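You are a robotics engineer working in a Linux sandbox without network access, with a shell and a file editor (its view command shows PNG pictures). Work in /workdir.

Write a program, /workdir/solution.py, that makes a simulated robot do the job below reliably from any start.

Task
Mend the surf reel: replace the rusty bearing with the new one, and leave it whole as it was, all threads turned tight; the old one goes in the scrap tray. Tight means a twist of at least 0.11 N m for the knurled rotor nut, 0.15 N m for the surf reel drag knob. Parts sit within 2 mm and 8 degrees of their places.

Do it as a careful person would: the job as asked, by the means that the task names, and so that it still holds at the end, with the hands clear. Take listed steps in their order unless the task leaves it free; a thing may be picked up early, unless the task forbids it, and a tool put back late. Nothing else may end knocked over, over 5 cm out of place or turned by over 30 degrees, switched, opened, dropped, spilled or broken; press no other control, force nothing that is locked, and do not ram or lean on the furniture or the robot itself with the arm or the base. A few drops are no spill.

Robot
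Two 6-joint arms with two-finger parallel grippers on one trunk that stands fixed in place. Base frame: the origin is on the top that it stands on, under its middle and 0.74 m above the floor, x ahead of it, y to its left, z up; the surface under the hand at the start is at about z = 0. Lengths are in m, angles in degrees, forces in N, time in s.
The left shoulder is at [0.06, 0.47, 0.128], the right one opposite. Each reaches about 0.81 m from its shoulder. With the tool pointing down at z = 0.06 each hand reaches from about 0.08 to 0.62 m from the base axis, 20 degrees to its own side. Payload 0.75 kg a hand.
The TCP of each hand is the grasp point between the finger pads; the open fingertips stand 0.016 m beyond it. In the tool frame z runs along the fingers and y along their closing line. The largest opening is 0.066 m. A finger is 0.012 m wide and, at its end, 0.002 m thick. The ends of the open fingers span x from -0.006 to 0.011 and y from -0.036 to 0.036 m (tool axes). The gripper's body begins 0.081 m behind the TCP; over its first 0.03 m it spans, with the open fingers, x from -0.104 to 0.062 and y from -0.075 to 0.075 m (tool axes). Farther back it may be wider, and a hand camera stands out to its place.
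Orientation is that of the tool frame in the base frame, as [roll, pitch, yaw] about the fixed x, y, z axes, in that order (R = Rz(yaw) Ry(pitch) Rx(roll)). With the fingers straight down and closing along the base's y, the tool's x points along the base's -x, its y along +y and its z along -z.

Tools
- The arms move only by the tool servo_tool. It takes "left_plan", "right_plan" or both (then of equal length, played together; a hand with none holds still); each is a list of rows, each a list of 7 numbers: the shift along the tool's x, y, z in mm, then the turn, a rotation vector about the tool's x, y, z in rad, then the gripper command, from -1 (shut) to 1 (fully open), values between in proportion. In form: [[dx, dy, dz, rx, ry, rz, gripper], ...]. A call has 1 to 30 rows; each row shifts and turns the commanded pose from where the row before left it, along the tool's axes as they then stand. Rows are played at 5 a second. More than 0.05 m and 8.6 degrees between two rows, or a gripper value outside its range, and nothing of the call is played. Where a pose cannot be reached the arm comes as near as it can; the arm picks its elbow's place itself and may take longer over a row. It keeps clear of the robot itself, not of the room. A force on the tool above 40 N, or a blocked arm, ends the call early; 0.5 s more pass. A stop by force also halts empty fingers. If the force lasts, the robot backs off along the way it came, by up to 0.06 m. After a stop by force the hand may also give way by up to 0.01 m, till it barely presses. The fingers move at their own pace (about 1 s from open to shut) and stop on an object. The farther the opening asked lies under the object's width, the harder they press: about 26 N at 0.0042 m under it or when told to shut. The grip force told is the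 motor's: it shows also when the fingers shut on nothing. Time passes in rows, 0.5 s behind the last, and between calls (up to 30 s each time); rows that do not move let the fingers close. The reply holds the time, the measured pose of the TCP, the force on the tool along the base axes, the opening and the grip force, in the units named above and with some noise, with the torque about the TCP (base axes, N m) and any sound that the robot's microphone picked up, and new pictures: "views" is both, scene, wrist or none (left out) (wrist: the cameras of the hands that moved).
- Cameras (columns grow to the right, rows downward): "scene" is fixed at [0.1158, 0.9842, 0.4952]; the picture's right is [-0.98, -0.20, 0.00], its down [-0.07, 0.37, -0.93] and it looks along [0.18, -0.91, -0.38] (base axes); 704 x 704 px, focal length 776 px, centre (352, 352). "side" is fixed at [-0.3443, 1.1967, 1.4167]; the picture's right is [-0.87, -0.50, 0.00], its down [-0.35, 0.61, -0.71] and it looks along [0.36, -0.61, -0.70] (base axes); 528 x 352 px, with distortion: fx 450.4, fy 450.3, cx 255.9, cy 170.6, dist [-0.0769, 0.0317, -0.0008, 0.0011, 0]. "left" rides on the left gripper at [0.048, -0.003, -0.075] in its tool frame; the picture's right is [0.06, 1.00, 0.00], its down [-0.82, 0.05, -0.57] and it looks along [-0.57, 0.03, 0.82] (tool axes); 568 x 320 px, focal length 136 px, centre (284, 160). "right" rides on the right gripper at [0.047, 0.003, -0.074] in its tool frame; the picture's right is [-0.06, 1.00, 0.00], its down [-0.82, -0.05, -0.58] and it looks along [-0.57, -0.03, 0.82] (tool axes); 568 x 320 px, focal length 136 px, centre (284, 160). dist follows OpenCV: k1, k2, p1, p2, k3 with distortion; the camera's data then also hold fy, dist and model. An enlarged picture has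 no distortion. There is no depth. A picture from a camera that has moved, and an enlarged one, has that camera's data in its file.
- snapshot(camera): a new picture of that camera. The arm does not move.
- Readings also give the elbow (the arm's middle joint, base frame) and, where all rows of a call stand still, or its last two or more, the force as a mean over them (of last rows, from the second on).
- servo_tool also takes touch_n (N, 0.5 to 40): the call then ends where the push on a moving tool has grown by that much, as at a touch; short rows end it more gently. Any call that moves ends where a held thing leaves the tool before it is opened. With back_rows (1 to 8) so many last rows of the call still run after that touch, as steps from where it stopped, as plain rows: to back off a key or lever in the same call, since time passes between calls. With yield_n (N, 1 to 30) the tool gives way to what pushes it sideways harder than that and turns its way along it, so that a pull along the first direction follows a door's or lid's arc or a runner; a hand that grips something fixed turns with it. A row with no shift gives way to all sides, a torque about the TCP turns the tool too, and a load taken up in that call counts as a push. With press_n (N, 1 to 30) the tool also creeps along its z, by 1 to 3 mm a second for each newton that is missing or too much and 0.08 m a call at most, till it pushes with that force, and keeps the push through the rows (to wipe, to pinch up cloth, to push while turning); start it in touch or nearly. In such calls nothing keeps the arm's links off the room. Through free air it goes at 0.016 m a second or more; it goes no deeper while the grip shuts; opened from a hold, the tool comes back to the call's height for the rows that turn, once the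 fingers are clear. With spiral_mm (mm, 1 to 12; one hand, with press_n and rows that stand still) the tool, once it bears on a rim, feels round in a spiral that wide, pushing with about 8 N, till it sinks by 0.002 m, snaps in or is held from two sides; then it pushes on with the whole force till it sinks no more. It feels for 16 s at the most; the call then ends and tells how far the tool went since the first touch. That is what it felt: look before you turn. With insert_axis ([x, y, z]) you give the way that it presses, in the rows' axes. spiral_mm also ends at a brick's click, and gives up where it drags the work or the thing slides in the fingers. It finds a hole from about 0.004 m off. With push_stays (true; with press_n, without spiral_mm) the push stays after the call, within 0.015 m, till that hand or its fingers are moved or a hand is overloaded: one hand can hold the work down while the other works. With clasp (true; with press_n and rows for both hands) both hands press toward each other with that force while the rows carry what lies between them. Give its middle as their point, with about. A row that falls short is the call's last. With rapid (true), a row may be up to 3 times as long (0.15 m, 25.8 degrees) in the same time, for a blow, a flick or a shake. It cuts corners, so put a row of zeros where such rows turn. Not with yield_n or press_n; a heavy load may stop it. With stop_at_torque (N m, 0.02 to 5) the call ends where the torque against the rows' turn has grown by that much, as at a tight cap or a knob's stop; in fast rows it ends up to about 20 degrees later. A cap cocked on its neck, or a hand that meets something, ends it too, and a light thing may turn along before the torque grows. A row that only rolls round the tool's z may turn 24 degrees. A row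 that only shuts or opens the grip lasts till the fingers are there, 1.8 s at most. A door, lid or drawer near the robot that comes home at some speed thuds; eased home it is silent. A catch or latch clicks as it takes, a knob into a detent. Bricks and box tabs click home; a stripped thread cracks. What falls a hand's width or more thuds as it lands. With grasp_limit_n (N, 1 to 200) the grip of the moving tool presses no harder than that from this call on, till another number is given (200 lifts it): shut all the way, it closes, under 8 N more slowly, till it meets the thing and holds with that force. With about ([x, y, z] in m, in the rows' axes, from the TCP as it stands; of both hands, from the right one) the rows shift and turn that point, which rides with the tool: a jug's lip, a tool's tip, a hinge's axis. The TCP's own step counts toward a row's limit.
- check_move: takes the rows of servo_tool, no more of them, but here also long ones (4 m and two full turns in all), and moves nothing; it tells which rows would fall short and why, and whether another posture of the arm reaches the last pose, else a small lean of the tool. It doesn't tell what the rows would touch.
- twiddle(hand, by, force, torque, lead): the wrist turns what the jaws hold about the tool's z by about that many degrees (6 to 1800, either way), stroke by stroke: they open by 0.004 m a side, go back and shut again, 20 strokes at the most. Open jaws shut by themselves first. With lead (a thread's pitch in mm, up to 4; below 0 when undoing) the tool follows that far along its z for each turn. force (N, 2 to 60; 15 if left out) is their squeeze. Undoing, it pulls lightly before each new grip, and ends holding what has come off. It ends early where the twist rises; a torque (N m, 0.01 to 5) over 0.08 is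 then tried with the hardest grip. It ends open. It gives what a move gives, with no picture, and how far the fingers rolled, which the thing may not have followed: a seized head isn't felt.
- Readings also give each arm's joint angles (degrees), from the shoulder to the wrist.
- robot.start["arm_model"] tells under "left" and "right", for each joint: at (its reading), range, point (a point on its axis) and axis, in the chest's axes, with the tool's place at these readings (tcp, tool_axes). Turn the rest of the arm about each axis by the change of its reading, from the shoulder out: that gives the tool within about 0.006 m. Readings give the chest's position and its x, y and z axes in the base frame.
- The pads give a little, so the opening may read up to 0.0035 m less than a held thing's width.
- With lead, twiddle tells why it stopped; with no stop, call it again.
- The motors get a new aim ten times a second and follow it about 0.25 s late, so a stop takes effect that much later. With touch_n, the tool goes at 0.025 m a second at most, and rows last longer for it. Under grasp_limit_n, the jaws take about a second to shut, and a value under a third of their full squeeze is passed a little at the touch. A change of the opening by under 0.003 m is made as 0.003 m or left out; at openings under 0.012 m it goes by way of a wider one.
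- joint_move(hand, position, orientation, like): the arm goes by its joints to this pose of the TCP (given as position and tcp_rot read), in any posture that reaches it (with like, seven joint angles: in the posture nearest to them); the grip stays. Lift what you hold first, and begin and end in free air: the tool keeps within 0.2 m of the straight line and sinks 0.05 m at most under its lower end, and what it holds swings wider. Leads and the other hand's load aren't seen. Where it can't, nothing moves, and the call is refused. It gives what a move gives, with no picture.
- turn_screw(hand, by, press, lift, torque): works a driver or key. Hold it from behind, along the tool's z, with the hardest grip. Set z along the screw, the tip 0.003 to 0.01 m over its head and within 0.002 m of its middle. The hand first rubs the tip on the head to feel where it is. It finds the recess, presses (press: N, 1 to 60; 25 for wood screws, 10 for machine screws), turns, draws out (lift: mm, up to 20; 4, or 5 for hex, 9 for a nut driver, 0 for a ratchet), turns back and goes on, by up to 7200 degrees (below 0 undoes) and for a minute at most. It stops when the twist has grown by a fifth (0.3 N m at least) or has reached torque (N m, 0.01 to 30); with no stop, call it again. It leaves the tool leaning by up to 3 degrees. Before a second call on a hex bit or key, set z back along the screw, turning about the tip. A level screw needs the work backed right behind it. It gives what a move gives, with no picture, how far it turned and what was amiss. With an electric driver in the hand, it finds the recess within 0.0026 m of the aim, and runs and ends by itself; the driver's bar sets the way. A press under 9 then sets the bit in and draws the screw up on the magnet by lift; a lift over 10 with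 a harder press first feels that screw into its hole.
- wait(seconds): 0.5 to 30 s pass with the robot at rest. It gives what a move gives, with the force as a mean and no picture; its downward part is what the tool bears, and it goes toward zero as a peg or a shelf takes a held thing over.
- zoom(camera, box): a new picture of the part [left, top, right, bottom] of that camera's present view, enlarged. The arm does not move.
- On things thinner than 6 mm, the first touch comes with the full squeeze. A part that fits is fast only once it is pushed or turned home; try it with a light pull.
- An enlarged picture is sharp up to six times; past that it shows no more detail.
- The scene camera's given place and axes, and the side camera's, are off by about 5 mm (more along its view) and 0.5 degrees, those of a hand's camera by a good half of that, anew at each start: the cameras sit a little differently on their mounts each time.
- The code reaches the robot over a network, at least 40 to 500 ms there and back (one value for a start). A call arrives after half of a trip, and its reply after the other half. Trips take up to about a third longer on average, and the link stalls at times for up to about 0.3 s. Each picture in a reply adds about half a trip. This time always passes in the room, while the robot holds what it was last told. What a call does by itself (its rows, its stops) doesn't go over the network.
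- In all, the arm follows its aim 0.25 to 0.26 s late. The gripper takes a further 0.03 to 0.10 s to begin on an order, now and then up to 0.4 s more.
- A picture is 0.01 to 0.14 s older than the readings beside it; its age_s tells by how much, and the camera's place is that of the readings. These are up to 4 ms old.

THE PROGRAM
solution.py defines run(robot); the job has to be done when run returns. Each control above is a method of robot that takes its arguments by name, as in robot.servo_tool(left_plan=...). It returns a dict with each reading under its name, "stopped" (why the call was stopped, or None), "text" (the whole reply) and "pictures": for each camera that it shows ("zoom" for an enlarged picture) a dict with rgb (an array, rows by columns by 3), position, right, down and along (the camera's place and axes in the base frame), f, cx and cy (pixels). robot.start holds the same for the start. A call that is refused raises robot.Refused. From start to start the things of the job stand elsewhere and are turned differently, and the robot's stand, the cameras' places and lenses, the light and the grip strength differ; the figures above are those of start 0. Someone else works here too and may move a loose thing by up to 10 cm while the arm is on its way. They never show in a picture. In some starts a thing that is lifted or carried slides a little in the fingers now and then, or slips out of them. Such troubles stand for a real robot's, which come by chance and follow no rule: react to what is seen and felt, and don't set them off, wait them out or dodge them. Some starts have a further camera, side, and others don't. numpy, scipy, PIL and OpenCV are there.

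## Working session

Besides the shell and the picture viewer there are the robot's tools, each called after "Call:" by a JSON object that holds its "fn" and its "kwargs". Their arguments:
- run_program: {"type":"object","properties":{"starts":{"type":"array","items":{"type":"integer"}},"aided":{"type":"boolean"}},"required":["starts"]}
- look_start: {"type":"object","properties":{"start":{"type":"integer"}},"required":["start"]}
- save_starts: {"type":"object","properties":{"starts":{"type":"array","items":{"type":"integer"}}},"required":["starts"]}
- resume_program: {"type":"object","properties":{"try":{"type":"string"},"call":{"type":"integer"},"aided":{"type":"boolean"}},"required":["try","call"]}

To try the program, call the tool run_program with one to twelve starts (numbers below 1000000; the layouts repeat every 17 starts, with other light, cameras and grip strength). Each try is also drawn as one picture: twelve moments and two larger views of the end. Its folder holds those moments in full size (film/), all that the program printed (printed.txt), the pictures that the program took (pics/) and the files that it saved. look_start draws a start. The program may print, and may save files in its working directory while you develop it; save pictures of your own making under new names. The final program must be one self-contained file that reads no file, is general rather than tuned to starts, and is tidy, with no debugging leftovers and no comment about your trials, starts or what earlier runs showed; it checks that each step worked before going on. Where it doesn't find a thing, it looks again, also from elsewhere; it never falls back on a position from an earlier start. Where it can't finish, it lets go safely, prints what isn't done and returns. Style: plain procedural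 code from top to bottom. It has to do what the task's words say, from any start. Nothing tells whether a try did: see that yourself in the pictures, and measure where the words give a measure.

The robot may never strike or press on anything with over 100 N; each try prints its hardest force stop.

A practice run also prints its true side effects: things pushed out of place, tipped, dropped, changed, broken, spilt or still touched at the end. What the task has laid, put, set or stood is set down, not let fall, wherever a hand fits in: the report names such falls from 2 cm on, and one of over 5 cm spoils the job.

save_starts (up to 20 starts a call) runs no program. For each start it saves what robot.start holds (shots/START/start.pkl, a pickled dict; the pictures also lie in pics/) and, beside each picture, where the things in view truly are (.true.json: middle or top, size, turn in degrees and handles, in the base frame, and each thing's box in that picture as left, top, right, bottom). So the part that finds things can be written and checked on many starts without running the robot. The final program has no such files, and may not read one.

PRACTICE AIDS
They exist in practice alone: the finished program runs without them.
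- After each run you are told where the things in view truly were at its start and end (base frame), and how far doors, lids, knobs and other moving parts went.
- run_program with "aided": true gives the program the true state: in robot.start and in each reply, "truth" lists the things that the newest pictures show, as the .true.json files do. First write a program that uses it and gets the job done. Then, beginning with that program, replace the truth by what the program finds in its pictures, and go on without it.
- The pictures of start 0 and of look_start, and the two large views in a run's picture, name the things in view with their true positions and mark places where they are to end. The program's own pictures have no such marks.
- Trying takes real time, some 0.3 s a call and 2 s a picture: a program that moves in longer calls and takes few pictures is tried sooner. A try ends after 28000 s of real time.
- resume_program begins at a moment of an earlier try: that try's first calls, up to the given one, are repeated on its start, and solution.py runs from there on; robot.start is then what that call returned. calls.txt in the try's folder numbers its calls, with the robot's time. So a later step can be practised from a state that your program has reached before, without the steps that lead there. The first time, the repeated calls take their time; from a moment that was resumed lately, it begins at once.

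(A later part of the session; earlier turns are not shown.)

```bash
cd /workdir; cat src/e_parts.py src/e_topple.py
```

```text
# ---------------------------------------------------------------- the parts

SHAFT_TOP = 166.3 * MM
BAIL_TOP, ARM_HEAD = np.array([[-53, 0, 58], [0, 40.5, 49]]) * MM    # from the rotor's foot
HEAD_GIRTH = 12.6 * MM


def drum(radius, low, high, tint):
    return np.vstack([radius * circle(16) + height * UP for height in (low, high)]) * MM, tint


def rod(start, end, radius, tint):
    return np.vstack([np.add(point, radius * np.r_[np.eye(3), -np.eye(3)]) for point in (start, end)]) * MM, tint


def rotor_shape():
    """The arms stand along y, the bail arches toward -x."""
    arch = circle(16)[4:13] * [53, 47, 0] + [0, 0, 58]
    arms = [rod([0, side * y0, z0], [0, side * y1, z1], 5, 'blue')
            for side in (-1, 1) for y0, z0, y1, z1 in ((22, 6, 37, 18), (37, 18, 38, 54))]
    return ([drum(23, 0, 41, 'blue'), drum(22, 41.4, 41.4, 'grey')] + arms
            + [rod(start, end, 1.8, 'brass') for start, end in zip(arch, arch[1:])])


def new_part(name, tint, face, rings, shape, rests=((90, 0),), plain=0.0, tight=0.0, thread=0, **sizes):
    """Sizes are in mm, heights from the part's foot.

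    face: radius and height of a circle that has the tint. rings: round edges as radius, height, height of the
    foot of the wall under them, 1 or -1 as the channel is brighter outside or inside, and the channel.
    seat: the foot's height on the reel; gate: the same where the bore meets what it fits on; thread: the degrees
    that it takes to screw it on. hold: the fingertips' height on the part; ahead: its axis before the TCP;
    width: what the opening reads when it is held.
    """
    sizes = {key: value * MM for key, value in {'pitch': 0, **sizes}.items()}
    return SimpleNamespace(
        name=name, shape=shape, rests=dict(rests), plain=plain, lie=None, tint=tint, face=np.array(face) * MM, tight=tight, thread=thread, wound=thread, state='reel', place=None,
        yaw=None, facing=None, leaning=False, misfit=False, stray=True, handled=False, tried=[],
        rings=[(*(np.array(ring[:3]) * MM), *ring[3:]) for ring in rings], **sizes)


def reel_parts():
    brass, ruby = 0.5 * RED - BLUE, 0.35 * RED + BLUE - 1.35 * GREEN
    bearing = dict(seat=81, gate=137.4, height=9, radius=12, width=22.6, opening=34, hold=1.5, ahead=1.2, waist=4.5, girth=22.6)
    return SimpleNamespace(
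        knob=new_part('drag knob', 'grey', (12, 7.7), [(16.03, 7.7, 7.7, -1, GREY)],
                      [drum(19, 0.5, 6.5, 'grey'), drum([3.3, 15, 0], 6.5, 18, 'grey')], {109: 90, 147: 0, 180: 0}, tight=0.15, pitch=1, thread=1500,
                      seat=160, gate=166.3, height=18, radius=20, hold=12.5, width=6, opening=47, ahead=0.7, waist=3.9, girth=37.5),
        spool=new_part('spool', 'grey', (14, 41.8), [(19.9, 41.8, 41.8, 1, GREY), (28.93, 46, 46, -1, BLUE)],
                       [drum(29.5, 0, 3, 'grey'), drum(29.5, 3, 20, 'blue'), drum(29.5, 20, 26, 'grey'), drum(26.5, 26, 43, 'brass'),
                        drum(29, 43, 47, 'grey')], {92: 0, 180: 0}, plain=0.55,
                       seat=117.5, gate=142.8, height=48, radius=30, hold=37.5, width=56, opening=66, ahead=2, waist=22, girth=57.5),
        washer=new_part('shim washer', 'red', (6.6, 3.9), [(9.5, 3.9, 0, -1, ruby), (3.57, 3.9, 0, 1, ruby)], [drum(9.5, 0, 3.9, 'red')],
                        seat=137, gate=166.3, height=4, radius=10, hold=0, width=17.7, opening=30, ahead=3.2, waist=2, girth=17.7),
        nut=new_part('rotor nut', 'brass', (8.8, 10), [(12.68, 9.2, 0.8, -1, brass)], [drum(12.7, 0, 10, 'brass')],
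                     tight=0.11, pitch=1.25, thread=2170,
                     seat=124, gate=137.4, height=10, radius=13, hold=3.5, width=23.7, opening=33, ahead=0.7, waist=5, girth=23.7),
        rotor=new_part('rotor', 'grey', (15, 41.4), [(22.7, 41.4, 41.4, -1, RED)], rotor_shape(), {93: 0, 61: 180, 142: 0},
                       seat=82, gate=127.2, height=64, radius=56, hold=27, width=46.8, opening=53, ahead=2.5, waist=27, girth=2.4),
        old=new_part('rusty bearing', 'grey', (8.9, 8.7), [(10.4, 8.7, 8.7, 1, RED - BLUE), (7.4, 8.7, 8.7, -1, RED - BLUE)],
                     [drum(12, 0, 9, 'rust')], **bearing),
        new=new_part('new bearing', 'blue', (9, 8.7), [(10.47, 8.7, 8.7, 1, RED - BLUE), (7.47, 8.7, 8.7, -1, RED - BLUE)],
                     [drum(12, 0, 9, 'grey')], **bearing))


def ring_heights(ring, outward, eye):
    """A ring's edge shows at the foot of its wall where the wall faces the eye."""
    radius, top, foot, sign, _ = ring
    return np.where(sign * (eye @ outward.T - radius) < 0, foot, top)


def likeness(view, part, places):
    """How much the picture looks like the part standing at each of the places, from 0 to 1."""
    outward = circle(16)
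    face = places[:, None] + part.face[0] * outward + part.face[1] * UP
    scores = tinted(colours(view, project(view, face)), part.tint).mean(1)
    likely = scores > 0.3
    steps = []
    for ring in part.rings:
        radius, _, _, sign, channel = ring
        rim = places[likely, None] + ring_heights(ring, outward, view.pose[:3, 3] - places[likely])[..., None] * UP
        outer, inner = (colours(view, project(view, rim + (radius + side * 1.3 * MM) * outward)) @ channel for side in (1, -1))
        steps.append(np.tanh(np.nan_to_num(sign * (outer - inner)) / 25).mean(1))
    scores[likely] *= np.mean(steps, 0) if likely.any() else 0
    return scores * likely


def fit_part(view, part, place, depth, pivot=None):
    """The part's foot, its tilt about the pivot axis and the share of its rings that is seen there."""
    outline = []
    for ring in part.rings:
        count = min(48, int(5 * ring[0] / MM))
        outline.append(ring_edge(np.zeros(3), ring[0], count, *ring[3:]))
        outline[-1][:, 2] = ring_heights(ring, circle(count), view.pose[:3, 3] - place)
    outline = np.vstack(outline)
    top = part.face[1] * UP
    pivot = np.zeros(3) if pivot is None else pivot

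    def pose(step):
        return frame(place + top + step[:3], turned(step[3] * pivot)) @ frame(-top)

    scale = view.f * MM / carry(inverse(view.pose), place + top)[2]    # pixels in a mm
    fits = [fit_outline(view, outline, lambda s: inverse(pose(s)) @ view.pose, [3 * MM, 3 * MM, depth, 0.05],
                        np.maximum(scale * np.array(reaches), 3), slack=max(1, 0.25 * scale))
            for reaches in ((1.8, 1.2, 0.7, 0.5), (3.5, 2.5, 1.8, 1.2, 0.7, 0.5))]
    step, good, _ = fits[int(fits[1][1].mean() > fits[0][1].mean() + 0.05)]
    draw(view, outline, inverse(pose(step)) @ view.pose, good, part.name.split()[-1])  # DEV
    return pose(step)[:3, 3], np.degrees(step[3]), good.mean()


def grid_round(middle, radius, step, heights=(0.0,)):
    ticks = np.arange(-round(radius / step), round(radius / step) + 1) * step
    places = np.stack(np.meshgrid(ticks, ticks, heights), -1).reshape(-1, 3)
    return middle + places[np.linalg.norm(places[:, :2], axis=1) <= radius + 1e-6]


def around(part, place, margin=0.0):
    """Points that a picture of the part has to show."""
    return place + part.face[1] * UP + (part.radius + margin) * circle(8)


def measure(view, part, places, depth=3 * MM, pivot=None, least=0.45):
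    """Where among the places the part stands, and its tilt; None if it isn't there."""
    scores = likeness(view, part, places)
    if scores.max() < max(0.45 * least, part.plain):
        log('no', part.name, getattr(view, 'n', 0), scores.max().round(2))  # DEV
        return None
    place, tilt, share = fit_part(view, part, places[scores.argmax()], depth, pivot)
    log('measure', part.name, getattr(view, 'n', 0), 'like %.2f share %.2f' % (scores.max(), share), (place / MM).round(1), round(tilt, 1))  # DEV
    face = colours(view, project(view, place + part.face[0] * circle(16) + part.face[1] * UP))
    mistaken = part.tint != 'blue' and np.median(np.nan_to_num(woodiness(face))) < -0.1    # the new bearing for the rusty one
    return SimpleNamespace(place=place, tilt=tilt) if share >= least and not mistaken else None


def specks(view, part, places):
    """The few places where something of the part's size lies on bare table. Unknown pixels are NaN in the view."""
    size = min(part.radius, 0.03)
    inner, outer = (colours(view, project(view, places[:, None] + ring)) for ring in (
        np.r_[0.15 * size * circle(3), 0.5 * size * circle(8)] + 0.7 * size * UP, (part.radius + part.height + 6 * MM) * circle(12)))
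    inner, outer = ((np.isfinite(rgb[..., 0]) & ~tinted(rgb, 'wood')).mean(1) for rgb in (inner, outer))
    scores, found = inner * (1 - outer) ** 2, []
    while len(found) < 4 and scores.max() > 0.22:
        near = np.linalg.norm(places - places[scores.argmax()], axis=1)
        found.append(places[(near < 1.5 * size) & (scores > 0.85 * scores.max())].mean(0))
        scores[near < 0.02 + size] = 0
    return found


def wing_heading(view, place):
    """The direction of the knob's wing, the darkest line across it."""
    angles = np.arange(0, 180, 1.0)
    lines = np.array([[along, across, 17] for along in np.linspace(-14, 14, 15) for across in (-1, 0, 1)]) * MM
    points = place + np.array([lines @ yawed(angle).T for angle in angles])
    shade = np.nanmean(np.log(colours(view, project(view, points)) @ GREY + 8), 1)
    return heading(np.maximum(shade.min() + 0.35 * np.ptp(shade) - shade, 0) @ circle(180)) / 2


def bail_heading(view, place):
    """The direction from the rotor's axis to the middle of its gold bail, or None."""
    outward = circle(180)
    points = place + BAIL_TOP * UP + np.arange(38, 60, 0.5)[None, :, None] * MM * outward[:, None]
    yellow = np.nan_to_num(np.log(colours(view, project(view, points)) + 8) @ (GREEN - BLUE))
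    gold = (yellow.max(1) > 0.52) & (yellow.max(1) - np.median(yellow, 1) > 0.15)
    under = np.array([np.roll(gold, 38 - middle)[:77].sum() for middle in range(180)])
    log('bail', under.max(), gold.sum(), round(heading((under == under.max()) @ outward), 1))  # DEV
    return heading((under == under.max()) @ outward) if under.max() > 45 else None


def reel_in(view, middle):
    """The foot of the reel's shaft, from the bright lip of its spool, or None."""
    places = grid_round(np.r_[middle[:2], 164 * MM], 0.15, 2.5 * MM)
    lip, inside, outside = (colours(view, project(view, places[:, None] + radius * MM * circle(16))) @ BLUE
                            for radius in (26.3, 19, 34))
    scores = np.tanh(np.nan_to_num(lip - np.maximum(inside, outside)) / 40).mean(1)
    log('reel', view.n, np.sort(scores)[[-1, -30]].round(2), places[scores.argmax()])  # DEV
    return places[scores.argmax()] * [1, 1, 0] if scores.max() > 0.55 else None


def tray_in(view, middle):
    """The pose of the scrap tray, x along its length, or None."""
    rgb, points = plan_view(view, np.r_[middle[:2], 0.02], 0.32, 2 * MM)
    red = cv2.morphologyEx(tinted(rgb, 'red').astype(np.uint8), cv2.MORPH_CLOSE, np.ones((3, 3)))
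    for contour in cv2.findContours(red, cv2.RETR_EXTERNAL, cv2.CHAIN_APPROX_SIMPLE)[0]:
        corners = points[0, 0, :2] + cv2.boxPoints(cv2.minAreaRect(contour))[:, ::-1] * 2 * MM
        short, long = sorted(np.diff(corners[:3], axis=0), key=np.linalg.norm)
        if 0.075 < np.linalg.norm(short) < 0.105 and 0.1 < np.linalg.norm(long) < 0.135:
            log('tray', view.n, corners.mean(0), np.linalg.norm([short, long], axis=1), round(heading(long)))  # DEV
            return frame([*corners.mean(0), 0], yawed(heading(long)))
    return None


# ---------------------------------------------------------------- toppled parts

PATCH = 128    # pixels


def resting(part, rotation):
    """The part turned that way and set on the table, with its waist over the origin."""
    pose = frame(rotation=rotation) @ frame(-part.waist * UP)
    return shifted(pose, -min(carry(pose, points)[:, 2].min() for points, _ in part.shape) * UP)


def pitched(degrees):
    return turned([0, np.radians(degrees), 0])


def lying_pose(part, place, tilt, way):
    """The part at rest at the place, with its top tilted toward the heading way."""
    return shifted(resting(part, yawed(way) @ pitched(tilt) @ yawed(part.rests.get(tilt, 0))), place)


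def waist_height(part, tilt):
    return carry(lying_pose(part, np.zeros(3), tilt, 0), part.waist * UP)[2]


def top_of(part):
    """How high the part stands or lies."""
    pose = lying_pose(part, np.zeros(3), part.lie.tilt if part.lie else 0, 0)
    return max(carry(pose, points)[:, 2].max() for points, _ in part.shape)


def bail_down(part):
    return part.rests.get(part.lie.tilt) == 180


def paint(canvas, view, points, value):
    """Fill the outline of the points' hull, as far as it lies before the camera."""
    depths = carry(inverse(view.pose), points)[:, 2] - 0.01
    before, behind = points[depths > 0], points[depths <= 0]
    if len(before):
        shares = depths[depths > 0, None] / (depths[depths > 0, None] - depths[depths <= 0])
        cuts = (before[:, None] + shares[..., None] * (behind - before[:, None])).reshape(-1, 3)
        corners = np.clip(project(view, np.r_[before, cuts]), -99999, 99999) * 16
        cv2.fillConvexPoly(canvas, cv2.convexHull(corners.astype(np.int32)), value, shift=4)


def painted(view, part, pose):
    """The part as the view would show it: each pixel has the number of its tint, 0 beside the part."""
    canvas = np.zeros(view.rgb.shape[:2], np.uint8)
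    pieces = [(carry(pose, points), list(TINTS).index(tint)) for points, tint in part.shape]
    for points, number in sorted(pieces, key=lambda piece: -np.linalg.norm(piece[0].mean(0) - view.pose[:3, 3])):
        paint(canvas, view, points, number)
    return canvas


def patch_of(view, middle, half):
    scale = PATCH / 2 / (view.f * half / carry(inverse(view.pose), middle)[2])
    corner = project(view, middle) - PATCH / 2 / scale
    pixels = corner + np.stack(np.meshgrid(np.arange(PATCH), np.arange(PATCH)), -1) / scale
    return SimpleNamespace(rgb=colours(view, pixels), pose=view.pose, f=view.f * scale, centre=(view.centre - corner) * scale)


def climb(score, values, steps, scales):
    """The best score near the values, and where it is."""
    best = score(values)
    for scale in scales:
        for _ in range(8):
            better, trial = max(((score(values + step), values + step) for step in scale * np.r_[steps, -steps]), key=lambda t: t[0])
            if better <= best:
                break
            best, values = better, trial
    return best, values


def fit_toppled(view, part, place, lie=None):
    """Where near the place the part lies toppled and how, by its colours; or None. Unknown pixels are NaN in the view."""
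    size = min(part.radius, 0.04)
    view = patch_of(view, place + waist_height(part, min(part.rests)) * UP, 2.2 * size + (20 if lie else 8) * MM)
    known, wood = np.isfinite(view.rgb[..., 0]), tinted(view.rgb, 'wood')
    worth = np.array([np.where(wood, -0.6, 0.3 * known + 0.7 * tinted(view.rgb, tint)) for tint in TINTS])
    worth[0] = 0

    def picture(values):
        return painted(view, part, lying_pose(part, values[:3], *values[3:]))

    def rim_of(canvas):
        return (cv2.dilate(canvas, np.ones((13, 13))) > 0) & (cv2.dilate(canvas, np.ones((5, 5))) == 0)

    def score(values):
        doubt = 0.03 * ((values[2] - place[2]) / (4 * MM)) ** 2 - 0.015 * (values[3] == 180)
        if lie:
            doubt += 0.02 * (wrapped(values[4] - lie.way) / 30) ** 2 + 0.02 * (np.linalg.norm(values[:3] - place) / (15 * MM)) ** 2
        canvas = picture(values)
        total = np.take_along_axis(worth, canvas[None], 0).sum() - 0.7 * (known & ~wood)[rim_of(canvas)].sum()
        return total - doubt * abs(total)

    if lie:
        starts = [np.r_[near, lie.tilt, lie.way] for near in grid_round(place, 24 * MM, 8 * MM)]
    else:
        starts = [np.r_[place, tilt, way] for tilt in part.rests for way in range(0, 360, 45 if tilt < 180 else 360)]
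    steps = np.diag([size / 4, size / 4, 0, 0, 15])[[0, 1, 4]]
    sight = (view.pose[:3, 3] - place) / np.linalg.norm(view.pose[:3, 3] - place)
    rough = sorted((climb(score, start, steps, (1, 0.5)) for start in starts), key=lambda fit: -fit[0])[:6]
    _, values = max((climb(score, values, np.r_[steps, [[*4 * MM * sight, 0, 0]]], (0.5, 0.25, 0.12)) for _, values in rough),
                    key=lambda fit: fit[0])
    canvas = picture(values)
    inside, rim = canvas > 0, rim_of(canvas)
    if not inside.any() or inside[1:-1, 1:-1].sum() < inside.sum():
        return None
    shown = np.take_along_axis(worth, canvas[None], 0)[0][inside]
    clear = wood[rim].sum() / max(known[rim].sum(), 0.4 * rim.sum())
    log('toppled', part.name, getattr(view, 'n', DEV.n), 'tint %.2f wood %.2f known %.2f clear %.2f' % ((shown > 0.9).mean(), (shown < 0).mean(), known[inside].mean(), clear), (values[:3] / MM).round(1), values[3:].round())  # DEV
    draw_toppled(view, canvas, 'lie')  # DEV
    if (shown > 0.9).mean() < 0.37 or (shown < 0).mean() > 0.3 or min(known[inside].mean() + 0.05, clear) < (0.55 if lie else 0.75):
        return None
    if {tint for _, tint in part.shape} == {'grey'} and np.log(view.rgb[inside & known & ~wood] @ GREY + 8).std() < 0.2:
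        return None    # an even patch of grey is a shadow on the plate
    return values[:3], SimpleNamespace(tilt=int(values[3]), way=values[4] * (values[3] < 180))
```

```bash
cd /workdir && cat src/f_plan.py
```

```text
# ---------------------------------------------------------------- room to move

LOW, TRAVEL, HIGH = 0.095, 0.245, 0.34    # TCP heights: at work on the table, and for going across
TALL, SLANT = 0.27, [0.5, 0, 0]           # big unknown things are taken to be as high as the leaflet and to lean back as it does
SIDE = 0.56                               # the robot's own half width
CELL = 0.01
MAP = np.stack(np.meshgrid(np.arange(-0.1, 0.8, CELL), np.arange(-0.8, 0.8, CELL), [0.0], indexing='ij'), -1)[:, :, 0]
TRAY_HALF, TRAY_FLOOR = (55 * MM, 42.5 * MM), 4 * MM
PAD_MIDDLE = 3.4 * MM
LEANS, SWINGS = (-15, 15, -30, 30, -42), (48, 42, 36, 25, 12, 0, -15, -30)
PUSH_WIDTH, PUSH_GAP = 10 * MM, 9 * MM
STAND_BARS = np.array([    # from x, y to x, y, radius, top and underside: body, shaft, stem, post, axle, crank and its grip
    [0, 0, 0, 0, 25, 90, 0], [0, 0, 0, 0, 6, 168, 0], [15, 0, 108, 0, 12, 112, 0], [122, 0, 122, 0, 20, 140, 0],
    [0, 30, 0, -42, 9, 73, 54], [0, -42, -46, -55, 7, 93, 56], [-47, -58, -49, -90, 14, 106, 74]]) * MM
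BACK_OFF = frame([0, 0, -0.06])    # the tool comes to the table and leaves it along its own axis


def block(pose, half=(0, 0), radius=0.0, top=0.0, underside=0.0):
    """An obstacle: a box with rounded corners."""
    return SimpleNamespace(pose=pose, into=inverse(pose), half=half, radius=radius, top=top, underside=underside or -1)


def distance_to(obstacle, points):
    """The level distance from the obstacle's side, 0 or less over it."""
    return np.linalg.norm(np.maximum(np.abs(carry(obstacle.into, points)[..., :2]) - obstacle.half, 0), axis=-1) - obstacle.radius


def corners_of(obstacle, margin):
    ring = circle(12)
    ring = carry(obstacle.pose, np.sign(ring.round(6)) * [*obstacle.half, 0] + (obstacle.radius + margin) * ring) * [1, 1, 0]
    return np.r_[ring + max(obstacle.underside, 0) * UP, ring + obstacle.top * UP]


def plate_block(job):
    return block(job.stand @ frame([*PLATE.mean(0), 0]), np.ptp(PLATE, axis=0) / 2, 0, PLATE_TOP + 2 * MM)


def part_blocks(job, but):
    return [block(frame(part.place), (0, 0), part.radius, part.place[2] + (2 * part.radius if part.lie else part.height),
                  part.place[2] if part.state == 'reel' else 0)
            for part in vars(job.parts).values() if part is not but and part.state in ('reel', 'table')]


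def fixtures(job):
    """The robot's trunk and shoulders, and the reel's stand and body."""
    blocks = [block(frame(), radius=0.055, top=0.075), block(frame(), radius=0.025, top=1)]
    blocks += [block(frame(hand.pivots[1] * [1, 1, 0]), radius=0.105, top=0.06) for hand in (job.left, job.right)]
    for x0, y0, x1, y1, *sizes in STAND_BARS:
        bar = frame([(x0 + x1) / 2, (y0 + y1) / 2, 0], yawed(heading([x1 - x0, y1 - y0])))
        blocks.append(block(job.stand @ bar, (np.hypot(x1 - x0, y1 - y0) / 2, 0), *sizes))
    return blocks


def walls(job):
    """The table's ends, ahead and to both sides, count as walls."""
    return [block(frame(rotation=yawed(way)) @ frame([end + 0.1, 0, 0]), (0, 1), 0.1, 1) for way, end in job.ends.items()]


def tray_walls(job):
    return [block(job.tray @ frame(side * np.r_[np.eye(2)[k] * TRAY_HALF, 0]), np.eye(2)[1 - k] * TRAY_HALF, 2 * MM, 24 * MM)
            for k in (0, 1) for side in (-1, 1) if job.tray is not None]


def obstacles(job, but=None):
    return [plate_block(job)] + fixtures(job) + walls(job) + tray_walls(job) + part_blocks(job, but)


def in_tray(job, points):
    return distance_to(block(job.tray, TRAY_HALF), points) <= 0 if job.tray is not None else np.zeros(points.shape[:-1], bool)


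def on_map(layer, points):
    cells = np.clip(np.round((points[..., :2] - MAP[0, 0, :2]) / CELL).astype(int), 0, np.array(layer.shape) - 1)
    return layer[cells[..., 0], cells[..., 1]]


def distances(cells):
    return cv2.distanceTransform((~cells).astype(np.uint8), cv2.DIST_L2, 5) * CELL - CELL / 2


def bare_cells(view):
    """The cells of the map where the picture shows the table, above the fingers."""
    pixels = project(view, MAP)
    return tinted(colours(view, pixels), 'wood') & (pixels[..., 1] < project(view, carry(view.tool, [8 * MM, 0, TIP]))[1] - 4)


def draw_map(job):
    """Big patches that are neither table nor something known count as tall."""
    known = np.min([distance_to(obstacle, MAP) for obstacle in obstacles(job)], 0) < 0.025
    unknown = ~job.bare & ~known & ~in_tray(job, MAP) & (MAP[..., 0] > 0.08)
    tall = cv2.morphologyEx(unknown.astype(np.uint8), cv2.MORPH_OPEN, np.ones((5, 5))) > 0
    job.to_tall, job.to_clutter = distances(tall), distances(~job.bare)
    cv2.imwrite('map.png', cv2.resize(np.dstack([known, job.bare, tall]).astype(np.uint8)[::-1, ::-1] * 200, None, fx=5, fy=5, interpolation=0))  # DEV


def lattice(*ranges):
    ticks = [np.linspace(low, high, int((high - low) / 14) + 2) for low, high in ranges]
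    return np.stack(np.meshgrid(*ticks), -1).reshape(-1, 3) * MM


BODY = np.vstack([lattice((-35, 35), (-76, 76), (-108, -78)), lattice((-106, -25), (-26, 26), (-138, -82)),
                  lattice((35, 64), (-12, 12), (-92, -64)), lattice((-35, 35), (-35, 35), (-230, -120))])


def finger_points(width):
    corners = [([x0, side * (width / MM / 2 + y0), 16], [x1, side * (width / MM / 2 + y1), -40])
               for side in (-1, 1) for x0, x1 in ((-1.5, -22), (3.4, 3), (8.3, 28)) for y0, y1 in ((0, 0), (2, 28))]
    return np.vstack([np.linspace(tip, root, 7) * MM for tip, root in corners])


def gripper_points(width):
    """Points all over the hand, in the tool's frame: rail, housing, camera, wrist and fingers."""
    return np.r_[BODY, finger_points(width)]


def clearance(job, points, but, rising=False):
    """How far sets of points keep from everything known, where they are or on their way straight up."""
    heights = points[..., 2]
    least = np.maximum(on_map(job.to_tall, points - heights[..., None] * SLANT), heights - TALL)
    on_plate = but.state == 'table' and distance_to(plate_block(job), but.place) < -but.radius / 2
    for obstacle in obstacles(job, but)[int(on_plate):]:
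        beyond = heights - obstacle.top if rising else np.maximum(heights - obstacle.top, obstacle.underside - heights)
        least = np.minimum(least, np.maximum(distance_to(obstacle, points), beyond))
    return least.min(-1)


def hover(part, pose):
    """Where the tool waits before it goes down to the pose."""
    return shifted(pose @ frame([0, 0, -15 * MM]), (part.height - part.hold + (20 if part.lie else 10) * MM) * UP)


def room_for(job, hand, part, pose, pushing=False):
    """The clearance of hand and forearm at the pose and on the way to it; -1 if the arm can't take it."""
    joints = posture_for(hand, pose) if stretch(hand, pose) < REACH - 4 * MM and at_ease(hand, pose) else None
    if joints is None or (np.abs(joints - hand.limits.mean(1)) > np.ptp(hand.limits, axis=1) / 2 - np.radians(6)).any():
        return -1
    pivots = forward(hand, joints)[2]
    forearm = (np.linspace(pivots[2], pivots[4], 20)[:, None] + 0.025 * circle(6) - 0.03 * UP).reshape(-1, 3)
    points = gripper_points(PUSH_WIDTH if pushing else part.opening)
    stops = pose, pose @ BACK_OFF if pushing else hover(part, pose)
    entries = [within_reach(hand, stop @ BACK_OFF) for stop in stops]
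    return min(clearance(job, np.vstack([forearm] + [carry(stop, points) for stop in stops]), part),
               clearance(job, np.vstack([carry(entry, points) for entry in entries]), part, rising=True))


def best_pose(job, hand, part, choices, least):
    """Of the choices (pose, yaw, lean, ...), one not yet tried that has room enough and is near the way the hand works."""
    choices = [choice for choice in choices if at_ease(hand, choice[0])
               and all(np.linalg.norm(gap(pose, choice[0]) * [1, 1, 1, 0.1, 0.1, 0.1]) > 0.04 for pose in part.tried)]
    if not choices:
        return None
    points = gripper_points(part.opening)
    rooms = clearance(job, np.array([carry(choice[0], points) for choice in choices]), part)
    costs = np.array([abs(lean) * MM + abs(wrapped(yaw - working_yaw(job, hand))) / 30 * MM for _, yaw, lean, *_ in choices])
    for index in np.argsort(costs - np.minimum(rooms, 20 * MM)):
        if rooms[index] >= least and room_for(job, hand, part, choices[index][0]) >= least:
            return choices[index]
    return None


def working_yaw(job, hand):
    """The tool's yaw at the reel: across the stand, looking away from the hand's own side."""
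    return heading(job.stand[:3, 0]) + (90 if hand.name == 'right' else -90)


def leaning(yaw, lean):
    return downward(yaw) @ pitched(lean)


def waist_grip(part, place, tilt, rotation):
    """The tool across the diameter of a part that has this tilt."""
    return frame(place + waist_height(part, tilt) * UP, rotation) @ frame([-PAD_MIDDLE, 0, 6 * MM - TIP])


def off_the_table(pose):
    return carry(pose, BODY)[:, 2].min() > 8 * MM


def righting(part, lean, sense):
    """How far a toppled part can be turned toward upright by leaning the hand against the sense, and the tool's pose then."""
    for turn in range(min(part.lie.tilt, 92), -1, -3):
        pose = waist_grip(part, np.zeros(3), part.lie.tilt - turn, leaning(0, lean - sense * turn))
        if off_the_table(pose) and abs(lean - sense * turn) <= 62:
            break
    return turn, pose


def toppled_grip(part, place, lean, sense, spin):
    """The hand leans in the plane of the part's axis, facing its top or its foot by the sense, and is then spun about that axis."""
    axis = lying_pose(part, place, part.lie.tilt, part.lie.way)[:3, 2]
    return waist_grip(part, place, part.lie.tilt, turned(np.radians(spin) * axis) @ leaning(part.lie.way + 90 * (1 - sense), lean))


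def plan_righting(job, hand, part, least, enough):
    """A grip on the toppled part that lets the hand turn it as far as possible, and enough."""
    swings = [(righting(part, sense * swing, sense)[0], sense * swing, sense) for swing in SWINGS for sense in (1, -1)]
    for turn, lean, sense in sorted(swings, key=lambda swing: (-swing[0], abs(swing[1]))):
        choices = []
        for spin in range(0, 360, 10):
            pose = toppled_grip(part, np.zeros(3), lean, sense, spin)
            tips = carry(pose, [[PAD_MIDDLE, side * part.opening / 2, TIP] for side in (-1, 1)])
            if pose[2, 2] < -0.55 and off_the_table(pose) and np.ptp(tips[:, 2]) <= max(2 * tips[:, 2].mean() - 2 * MM, 0.1 * MM):
                choices.append((shifted(pose, part.place), heading(pose[:3, 1]) - 90, np.degrees(np.arcsin(pose[2, 1])), spin))
        plan = turn >= min(enough, part.lie.tilt) and best_pose(job, hand, part, choices, least)
        if plan:
            return SimpleNamespace(hand=hand, pose=lambda: toppled_grip(part, part.place, lean, sense, plan[3]), leaning=True,
                                   release=righting(part, lean, sense)[1], push=None)
    return None


def plan_rotor_grip(job, hand, part, least, swing):
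    """A grip on the toppled rotor's bail, or on the head of an arm if the bail is down; the tool is swung toward the rotor's top."""
    spin, angle = yawed(part.rests[part.lie.tilt]), part.lie.tilt - swing
    if bail_down(part):
        holds = itertools.product((ARM_HEAD, ARM_HEAD * [1, -1, 1]), (0, 180), [0])
    else:
        holds = itertools.product([BAIL_TOP], (90, -90), (0, 15, -15, 30, -30))
    end = resting(part, pitched(max(angle - 55, 0) if angle <= 90 else 93) @ spin)

    def pose(grip):
        return lying_pose(part, part.place, part.lie.tilt, part.lie.way) @ grip

    choices = []
    for point, yaw, lean in holds:
        grip = frame(point, spin.T @ pitched(-angle) @ leaning(yaw, lean)) @ frame([-PAD_MIDDLE, 0, 5.5 * MM - TIP])
        if off_the_table(pose(grip)) and off_the_table(end @ grip):
            choices.append((pose(grip), heading(pose(grip)[:3, 1]) - 90, lean, grip))
    plan = best_pose(job, hand, part, choices, least)
    return plan and SimpleNamespace(hand=hand, pose=lambda: pose(plan[3]), leaning=True, release=end @ plan[3], push=None)


def grip_pose(part, place, yaw, lean=0):
    tips = place + (part.hold + 4.9 * MM * abs(np.sin(np.radians(lean)))) * UP
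    return frame(tips, leaning(yaw, lean)) @ frame([-(PAD_MIDDLE if lean else part.ahead), 0, -TIP])


def fitting_yaw(part, yaw):
    return yaw if part.yaw is None else yaw + wrapped(part.yaw - yaw, 180)


def plan_grip(job, hand, part, place, leans, least=6 * MM):
    """A grip on the upright part; its pose follows the part's place and yaw."""
    yaws = range(0, 360, 15) if part.yaw is None or place is not part.place else (part.yaw, part.yaw + 180)
    plan = best_pose(job, hand, part, [(grip_pose(part, place, yaw, lean), yaw, lean) for yaw in yaws for lean in leans], least)
    return plan and SimpleNamespace(hand=hand, pose=lambda: grip_pose(part, part.place, fitting_yaw(part, plan[1]), plan[2]),
                                    leaning=bool(plan[2]), release=None, push=None)


def plan_push(job, hands, part, way, length, height, rim, least):
    """A push along the heading way with the fingertips at the height, on a rim that far from the part's place."""
    direction, points, top = yawed(way)[:, 0], gripper_points(PUSH_WIDTH), top_of(part)
    push, poses = (length + PUSH_GAP) * direction, []
    for lean in np.radians([0, 15, 30, 42]):
        for turn, axis in itertools.product((0, 180, 90, -90, 45, -45, 135, -135), circle(12 if lean else 1)):
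            pose = frame(height * UP, turned(lean * axis) @ downward(way + turn)) @ frame([-PAD_MIDDLE, 0, -TIP])
            placed = carry(pose, points)
            if off_the_table(pose):
                poses.append(shifted(pose, -(rim + PUSH_GAP + (placed[placed[:, 2] < top + 8 * MM] @ direction).max()) * direction))
    for share, some in ((0, points[::7]), (1, points[::7]), (0.25, points), (0.5, points), (0.75, points), (1, points)):
        if poses:
            rooms = clearance(job, np.array([carry(pose, some) for pose in poses]) + part.place + share * push, part)
            poses = list(itertools.compress(poses, rooms >= least))
    for pose, hand in itertools.product(poses, hands):
        if at_ease(hand, shifted(pose, part.place + push)) and room_for(job, hand, part, shifted(pose, part.place), True) >= least:
            return SimpleNamespace(hand=hand, pose=lambda: shifted(pose, part.place), push=push)
    return None


def free_run(job, part, shift):
    """Whether the part can slide by the shift without coming up against anything."""
    path = np.linspace(part.place, part.place + shift, 10)
    gaps = [distance_to(obstacle, path) for obstacle in obstacles(job, part) if obstacle.underside < top_of(part) + part.place[2]]
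    return all(gap.min() >= min(gap[0] - 2 * MM, part.radius - 1 * MM, 45 * MM) for gap in gaps + [on_map(job.to_tall, path)])


def plan_sweep(job, hands, part):
    """A push that takes the part to where the hands have more room."""
    shifts = np.r_[0.09 * circle(16), 0.045 * circle(16), np.zeros((1, 3))]
    ends = part.place + shifts
    room = np.min([distance_to(obstacle, ends) for obstacle in obstacles(job, part) if obstacle.top > 0.02] + [on_map(job.to_tall, ends)], 0)
    reach = np.min([np.abs(np.linalg.norm((ends - hand.pivots[1])[:, :2], axis=1) - 0.38) for hand in hands], 0)
    costs = 2 * np.maximum(reach - 0.14, 0) + 2 * np.maximum(0.12 - ends[:, 0], 0) - np.minimum(room, 0.14)
    for index in np.argsort(costs):
        plan = costs[index] < costs[-1] - 10 * MM and free_run(job, part, shifts[index]) and plan_push(
            job, hands, part, heading(shifts[index]), np.linalg.norm(shifts[index]), min(0.4 * top_of(part), 12 * MM), part.radius, 3 * MM)
        if plan:
            return plan
    return None


def plan_release(job, hand, part, place, leans=(0,), least=12 * MM):
    return best_pose(job, hand, part, [(frame(place, leaning(yaw, lean)) @ inverse(hand.hold), yaw, lean)
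                                       for yaw in range(0, 360, 15) for lean in leans], least)


def bare_spots(job, part, limits, margin=20 * MM):
    """Places with room for the part within the limits (hand, reach), the handiest first."""
    spots = MAP.reshape(-1, 3)
    space = np.minimum(job.to_clutter.ravel() + 5 * MM, np.min([distance_to(obstacle, spots) for obstacle in obstacles(job, part)], 0))
    for other in part_blocks(job, part):
        space = np.minimum(space, distance_to(other, spots) - 15 * MM * (other.top < 0.08))
    fit, costs = (space > part.radius + margin) & (spots[:, 0] > 0.105), np.linalg.norm(spots - job.axis, axis=1)
    posts = np.min([distance_to(obstacle, spots) for obstacle in obstacles(job, part) if obstacle.top > 0.07], 0)
    elbow_room = 0.19 if part.lie else 0.13 if part.yaw is not None else 0
    costs += 4 * np.maximum(elbow_room - np.minimum(posts, job.to_tall.ravel()), 0)
    for hand, limit in limits:
        reach = np.linalg.norm((spots - hand.pivots[1])[:, :2], axis=1)
        fit &= (reach > 0.22) & (reach < limit)
        costs += 2 * np.maximum(reach - 0.45, 0) + np.maximum(0.14 - spots[:, 0], 0)
    kept_clear = [other.place for other in vars(job.parts).values() if other.state == 'table' and other.stray and other is not part]
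    if part.lie and part is job.parts.rotor:    # the thin bail is not felt, so the rotor may still lie there
        kept_clear.append(part.place)
    if limits[0][0] is limits[1][0] and job.handover is not None:
        kept_clear.append(job.handover)
    for place in kept_clear:
        costs += 5 * np.maximum(0.13 + part.radius - np.linalg.norm(spots - place, axis=1), 0)
    return spots[fit][np.argsort(costs[fit])][:500]


def handover_spot(job):
    """A place where either hand can take a bearing upright once the reel is stripped, or None."""
    hands, part = (job.left, job.right), job.parts.new
    job = SimpleNamespace(**{**vars(job), 'parts': SimpleNamespace(new=part)})
    return next((spot for spot in bare_spots(job, part, [(hand, 0.585) for hand in hands])
                 if all(plan_grip(job, hand, part, spot, (0,), 14 * MM) for hand in hands)), None)


def free_spot(job, hand, part, taker):
    """A place where the hand can set the part down and the taker can take it, and the hand's pose there; or None."""
    ways = [(0.585, (0,), 20 * MM), (0.68, LEANS[:4], 20 * MM), (0.585, (0,), 8 * MM)]
    for limit, leans, margin in ways if part is job.parts.old else ways[::2]:
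        for spot in bare_spots(job, part, [(hand, 0.72 if part.leaning else 0.585), (taker, 0.5 if part.lie else limit)], margin):
            plan = plan_release(job, hand, part, spot, least=min(margin, 12 * MM))
            if plan and (part.lie or plan_grip(job, taker, part, spot, leans, min(margin, 12 * MM))):
                return spot, plan[0]
    return None


def withdraw(hand, height):
    """Take the tool up to the height, a low one first along its own axis."""
    start = tool_pose(hand)
    if start[2, 3] < LOW:
        start = start @ BACK_OFF
        move(hand, start, 0.015, 0)
    if start[2, 3] < height - 0.01:
        move(hand, shifted(start, (height - start[2, 3]) * UP), 0.025, 0)


def travel(job, hand, goal):
    """Go up, across and down to the goal."""
    start = tool_pose(hand)
    way = gap(start, within_reach(hand, goal))
    if np.linalg.norm(way[:2]) > 8 * MM or np.linalg.norm(way[3:]) > np.radians(10):
        height = HIGH if on_map(job.to_tall, np.linspace(start[:3, 3], goal[:3, 3], 30)).min() < 0.13 else TRAVEL
        entry = goal @ BACK_OFF if goal[2, 3] < LOW else goal
        withdraw(hand, height)
        if entry[2, 3] < height - 0.01:
            move(hand, shifted(entry, (height - entry[2, 3]) * UP))
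        if goal[2, 3] < LOW:
            move(hand, entry, 0.025)
    move(hand, goal, 0.02)
```

```bash
cd /workdir && cat src/g_look.py
```

```text
# ---------------------------------------------------------------- finding things

LOOKOUT = 0.205    # the TCP's height for a look at the shaft


def new_job(robot):
    right, left = new_hand(robot, 'right'), new_hand(robot, 'left')
    job = SimpleNamespace(right=right, left=left, active=left, worker=right, parts=reel_parts(), stand=None, tray=None,
                          axis=None, axis_marks=[], bail=None, bail_at_first=None, fallen=False, handover=None, ends=dict.fromkeys((-90, 0, 90), SIDE),
                          bare=np.zeros(MAP.shape[:2], bool), to_tall=np.zeros(MAP.shape[:2]), to_clutter=None, search_turn=0)
    job.parts.new.state = 'lost'
    return job


def park(job, hand):
    travel(job, hand, frame([0.3, np.sign(hand.pivots[1, 1]) * (SIDE - 0.12), HIGH], downward(0)))


def viewpoint(job, hand, middle, height):
    """The place nearest to above the middle where the hand is at ease."""
    shoulder, side = hand.pivots[1] * [1, 1, 0], np.sign(hand.pivots[1, 1])
    out = np.array([np.clip(middle[0], 0.16, job.ends[0] - 0.13), side * np.clip(side * middle[1], -0.15, SIDE - 0.13), 0]) - shoulder
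    return shoulder + out * np.clip(np.linalg.norm(out), 0.22, 0.49) / np.linalg.norm(out) + height * UP


def nearer_hand(job, place):
    """The moving hand, unless the place is far from it and nearer to the other."""
    return min((job.active, job.right, job.left), key=lambda hand: max(np.linalg.norm((place - hand.pivots[1])[:2]), 0.62))


def search(job, near, sight, name):
    """Look for something where it is expected, then round that place, back at it from the sides, and all over the table."""
    near = near * [1, 1, 0]
    table = np.array([[x, y, 0] for x in (0.05, 0.25, 0.45, 0.65) for y in np.arange(0.08 - job.ends[-90], SIDE - 0.05, 0.19)])
    looks = ([(middle, middle) for middle in (near, *near + 0.17 * circle(6))] + [(side, near) for side in near + 0.26 * circle(8)]
             + [(middle, middle) for middle in sorted(table, key=lambda middle: np.linalg.norm(middle - near))])
    for above, middle in looks:
        hand = nearer_hand(job, above) if job.active.load is None and job.active.located else job.active
        eye = viewpoint(job, hand, above, TRAVEL)
        if middle[0] < -0.05 or np.linalg.norm((eye - middle)[:2]) > 0.3:
            continue
        employ(job, hand)
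        eye[2] = HIGH if on_map(job.to_tall, eye) < 0.13 else TRAVEL
        ahead = heading(eye - hand.pivots[1]) + job.search_turn
        for yaw in (ahead, ahead + 120, ahead - 120) if above is middle else [heading(middle - eye)]:
            try:
                travel(job, hand, frame(eye, downward(yaw)))
            except Setback:
                if hand.load and not holding(hand):
                    raise
                continue
            view = look(hand, middle + 0.14 * circle(8) if hand.located else None)
            job.bare |= bare_cells(view) & hand.located
            found = sight(view, middle)
            if found is not None:
                return found
    raise GiveUp('the %s is not to be found' % name)


def prepare(job, hand):
    """Open the hand and find how its camera sits."""
    set_width(hand, FULL_WIDTH)
    fits = []
    for across in (0.37, 0.3, 0.44):
        travel(job, hand, frame([0.3, np.sign(hand.pivots[1, 1]) * across, HIGH], downward(0)))
        fits.append(fit_mount(hand))
        share, hand.mount = max(fits, key=lambda fit: fit[0])
        if share > 0.93:
            break
    if share < 0.7:
        raise GiveUp('the %s camera does not show the fingers' % hand.name)


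def sight_stand(job, hand, rough, yaws):
    """A view of the stand from above, and the camera's pose in the stand's frame."""
    tops = [reel_top_outline()] if job.parts.knob.state == 'reel' else []
    for turn in (180, 90, -90, 0):
        goal = frame(viewpoint(job, hand, carry(rough, [0.05, 0, 0]), 0.26), downward(heading(rough[:3, 0]) + turn))
        travel(job, hand, goal)
        settle(hand, goal, 4 * MM, 6 * MM, 2)
        view, camera = first_sight(hand, rough, yaws, tops)
        if camera is not None:
            return view, camera
    raise Setback('the %s hand cannot make out the stand' % hand.name)


def employ(job, hand):
    """Make this the hand that moves, with the other one out of the way."""
    if job.active is not hand:
        park(job, job.active)
        job.active = hand
        set_width(hand, FULL_WIDTH)
    if job.stand is not None and not hand.located:
        prepare(job, hand)
        view, camera = sight_stand(job, hand, job.stand, [heading(job.stand[:3, 0])])
        adopt(hand, view, job.stand @ camera, 1.5 * MM)


def to_lookout(job, turn=0):
    hand = job.worker
    employ(job, hand)
    goal = frame(job.axis + LOOKOUT * UP, downward(working_yaw(job, hand) + turn))
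    travel(job, hand, goal)
    settle(hand, goal, 1.2 * MM, 2 * MM, 1)


def glimpse_bail(job):
    """The bail's heading as it shows past the spool, or None."""
    foot = job.axis + job.parts.rotor.seat * UP
    to_lookout(job)
    set_width(job.worker, FULL_WIDTH)
    return bail_heading(look(job.worker, foot + BAIL_TOP * UP + 0.06 * circle(8)), foot)


def find_reel(job):
    """Find the stand, choose the hand that works at it and correct that hand's pose there."""
    job.stand, job.left.located, job.right.located = None, False, False
    employ(job, job.right)
    prepare(job, job.right)
    rough = frame(search(job, np.array([0.26, -0.08, 0]), reel_in, 'reel'))
    seen = [(job.right, *sight_stand(job, job.right, rough, range(0, 360, 4)))]
    stand = place_stand(*seen[0])
    if stretch(job.right, frame(stand[:3, 3] + 0.225 * UP, downward(0))) > REACH:
        employ(job, job.left)
        prepare(job, job.left)
        seen.append((job.left, *sight_stand(job, job.left, stand, [heading(stand[:3, 0])])))
        stand = place_stand(*seen[1])
    for hand, view, camera in seen:
        adopt(hand, view, stand @ camera, 1.5 * MM)
    job.stand, job.axis, job.worker = stand, stand[:3, 3], seen[-1][0]
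    for part in vars(job.parts).values():
        part.place = job.axis + part.seat * UP
    for _ in range(2):
        to_lookout(job)
        locate(job.worker, stand)
    job.bail_at_first = glimpse_bail(job)
    log('stand', stand[:3, 3], heading(stand[:3, 0]), job.worker.name, np.degrees(job.worker.offsets).round(2))  # DEV


def paper_in(bright):
    """Of the bright pixels, the sheets that reach out of the picture, with their print."""
    sheets = np.zeros(bright.shape, np.uint8)
    solid = cv2.morphologyEx(bright.astype(np.uint8), cv2.MORPH_OPEN, np.ones((5, 5)))
    for contour in cv2.findContours(solid, cv2.RETR_EXTERNAL, cv2.CHAIN_APPROX_SIMPLE)[0]:
        if ((contour == 0) | (contour == np.array(bright.shape[::-1]) - 1)).any():
            cv2.drawContours(sheets, [contour], 0, 1, cv2.FILLED)
    return cv2.dilate(sheets, np.ones((7, 7))) > 0


def without_known(job, view, part):
    """The view with plate and tray in the table's colour, and NaN on the fingers and anything known but the part."""
    def covered(hulls):
        canvas = np.zeros(view.rgb.shape[:2], np.uint8)
        for points in hulls:
            paint(canvas, view, points, 1)
        return canvas > 0

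    plate, fingers = plate_block(job), np.split(finger_points(job.active.width), 2)
    known = covered([corners_of(obstacle, 2 * MM) for obstacle in fixtures(job) + part_blocks(job, part)]
                    + [carry(view.tool, finger[:, None] + 1.5 * MM * circle(4)).reshape(-1, 3) for finger in fingers]
                    + [screw + 7 * MM * circle(8) for screw in carry(job.stand, SCREWS)])
    on_plate, tray_rim = covered([corners_of(plate, 5 * MM)]), covered(corners_of(wall, 4 * MM) for wall in tray_walls(job))
    edges = tray_rim | on_plate & ~covered([corners_of(block(plate.pose, plate.half - 4 * MM, 0, PLATE_TOP, PLATE_TOP), 0)])
    on_tray = tray_rim | covered([] if job.tray is None else [corners_of(block(job.tray, TRAY_HALF, 0, TRAY_FLOOR), 0)])
    rgb, wood, red = view.rgb.copy(), tinted(view.rgb, 'wood'), tinted(view.rgb, 'red')
    table = np.median(rgb[wood], 0) if wood.any() else np.exp(WOOD) * 100
    shade = rgb[..., 1] / table[1]
    rgb[wood & ((shade > 1.5) | (shade < 0.5) & (part is job.parts.knob))] = 128    # glints and the dark knob mirror the table
    rgb[on_plate & tinted(view.rgb, 'grey') & (shade > 0.53) & (shade < 0.95)] = table
    patches = cv2.connectedComponents(red.astype(np.uint8))[1]
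    rgb[red & np.isin(patches, patches[on_tray])] = np.nan if part.tint == 'red' else table
    coloured = cv2.dilate((tinted(view.rgb, 'blue') | tinted(view.rgb, 'brass')).astype(np.uint8), np.ones((7, 7))) > 0
    edges |= covered(corners_of(wall, -0.02) for wall in walls(job)) & ~coloured
    rgb[known | edges & tinted(rgb, 'grey')] = np.nan
    if part is not job.parts.spool:
        rgb[paper_in(tinted(rgb, 'grey') & (shade > 0.9))] = np.nan
    return SimpleNamespace(**{**vars(view), 'rgb': rgb})


def floor_at(job, places):
    return np.where(distance_to(plate_block(job), places) <= 0, PLATE_TOP, TRAY_FLOOR * in_tray(job, places))


def loose_part_in(job, part, view, middle, radius):
    """Where on the table, the plate or the tray the picture shows the part, and how it lies if toppled; or None."""
    places = grid_round(middle * [1, 1, 0], radius, 2 * MM)
    places[:, 2] = floor_at(job, places)
    free = (np.linalg.norm((places - job.axis)[:, :2], axis=1) > 0.025) & (places[:, 1] < SIDE - 0.03)
    for other in part_blocks(job, part):
        free &= (distance_to(other, places) > -0.5 * other.radius) | (other.top > 0.08)
    seen = measure(view, part, places[free], depth=2 * MM, least=0.6)
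    if seen:
        return seen.place, None
    for speck in specks(without_known(job, view, part), part, places[free]):
        close = look(job.active, around(part, speck, 25 * MM))
        seen = measure(close, part, grid_round(speck, 14 * MM, 1.5 * MM), depth=2 * MM, least=0.6)
        if seen:
            return seen.place, None
        found = part.handled and fit_toppled(without_known(job, close, part), part, speck)
        if found:
            return found
    return None


def survey(job):
    """Look all round from above the reel, for bare table, the tray and the new bearing."""
    hand, new = job.worker, job.parts.new
    ahead = heading(job.axis - hand.pivots[1])
    for turn in range(150, -151, -50):
        move(hand, frame(job.axis + TRAVEL * UP, downward(ahead + turn)))
        view = look(hand)
        job.bare |= bare_cells(view)
        if job.tray is None:
            job.tray = tray_in(view, job.axis)
        if new.state == 'lost':
            found = loose_part_in(job, new, view, job.axis, 0.3)
            if found:
                new.state, (new.place, new.lie) = 'table', found
    for way in job.ends:
        job.ends[way] = max(np.sort((MAP @ yawed(way)[:, 0]) * job.bare, axis=None)[-6] - 0.01, SIDE)
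    draw_map(job)
    if job.tray is None:
        job.tray = search(job, job.axis, tray_in, 'scrap tray')
    if new.state == 'lost':
        find_on_table(job, new)
    draw_map(job)
    job.handover = handover_spot(job)
    log('handover', job.handover)  # DEV


def find_on_table(job, part):
    set_width(job.active, FULL_WIDTH)
    part.place, part.lie = search(job, part.place, lambda view, middle: loose_part_in(job, part, view, middle, 0.15), part.name)
    part.state, part.wound, part.stray, part.yaw = 'table', 0, True, None
    job.search_turn = wrapped(job.search_turn + 30, 90)
    for way in job.ends:    # a wall can only stand behind the part
        job.ends[way] = max(job.ends[way], part.place @ yawed(way)[:, 0] + min(part.radius, 0.03))
    if on_map(job.to_tall, part.place) < 0.15:
        for turn in (-120, 0, 120):
            move(job.active, frame(tool_pose(job.active)[:3, 3], downward(heading(part.place - job.active.pivots[1]) + turn)))
            job.bare |= bare_cells(look(job.active))
    draw_map(job)
    log('FOUND', part.name, part.place, part.lie)  # DEV


def inspect(job, hand, part, places):
    """Measure the part among the places, and which way it faces where that matters; False if it isn't there."""
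    if part.lie and part.lie.tilt:
        view = without_known(job, look(hand, around(part, part.place, 35 * MM)), part)
        found = fit_toppled(view, part, part.place, part.lie)
        part.place, part.lie = found or (part.place, part.lie)
        return bool(found)
    view = look(hand, np.vstack([around(part, corner, 4 * MM) for corner in (places.min(0), places.max(0))]))
    seen = measure(view, part, places)
    if seen is None:
        return False
    part.place = seen.place
    if part is job.parts.knob:
        part.yaw = wing_heading(view, part.place)
    if part is job.parts.rotor:
        bail = bail_heading(look(hand, part.place + BAIL_TOP * UP + 0.06 * circle(8)), part.place)
        part.yaw = part.yaw if bail is None else bail - 90
        return part.yaw is not None
    return True


def look_at_shaft(job, part, turns=(0, 30)):
    """Whether the part is on the shaft, at whatever height."""
    places = grid_round(job.axis, 2 * MM, 1 * MM, np.arange(part.seat - 3 * MM, part.gate + 3 * MM, 2 * MM))
    for turn in turns:
        to_lookout(job, turn)
        if inspect(job, job.worker, part, places):
            return True
    return False


def whereabouts(job, part):
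    """Find a part again that is not where it was."""
    near = part.place
    job.fallen |= near[2] > 0.1
    if near[2] > 0.05 and np.linalg.norm((near - job.axis)[:2]) < 0.09:
        employ(job, job.worker)
        set_width(job.worker, part.opening)
        if look_at_shaft(job, part):
            part.state = 'reel'
            return
        if inspect(job, job.worker, part, grid_round(job.axis, 25 * MM, 2 * MM, np.arange(part.seat, part.gate + 6 * MM, 3 * MM))):
            part.state, part.wound, part.stray = 'table', 0, True    # it lies loose on top of the reel
            return
    find_on_table(job, part)
```

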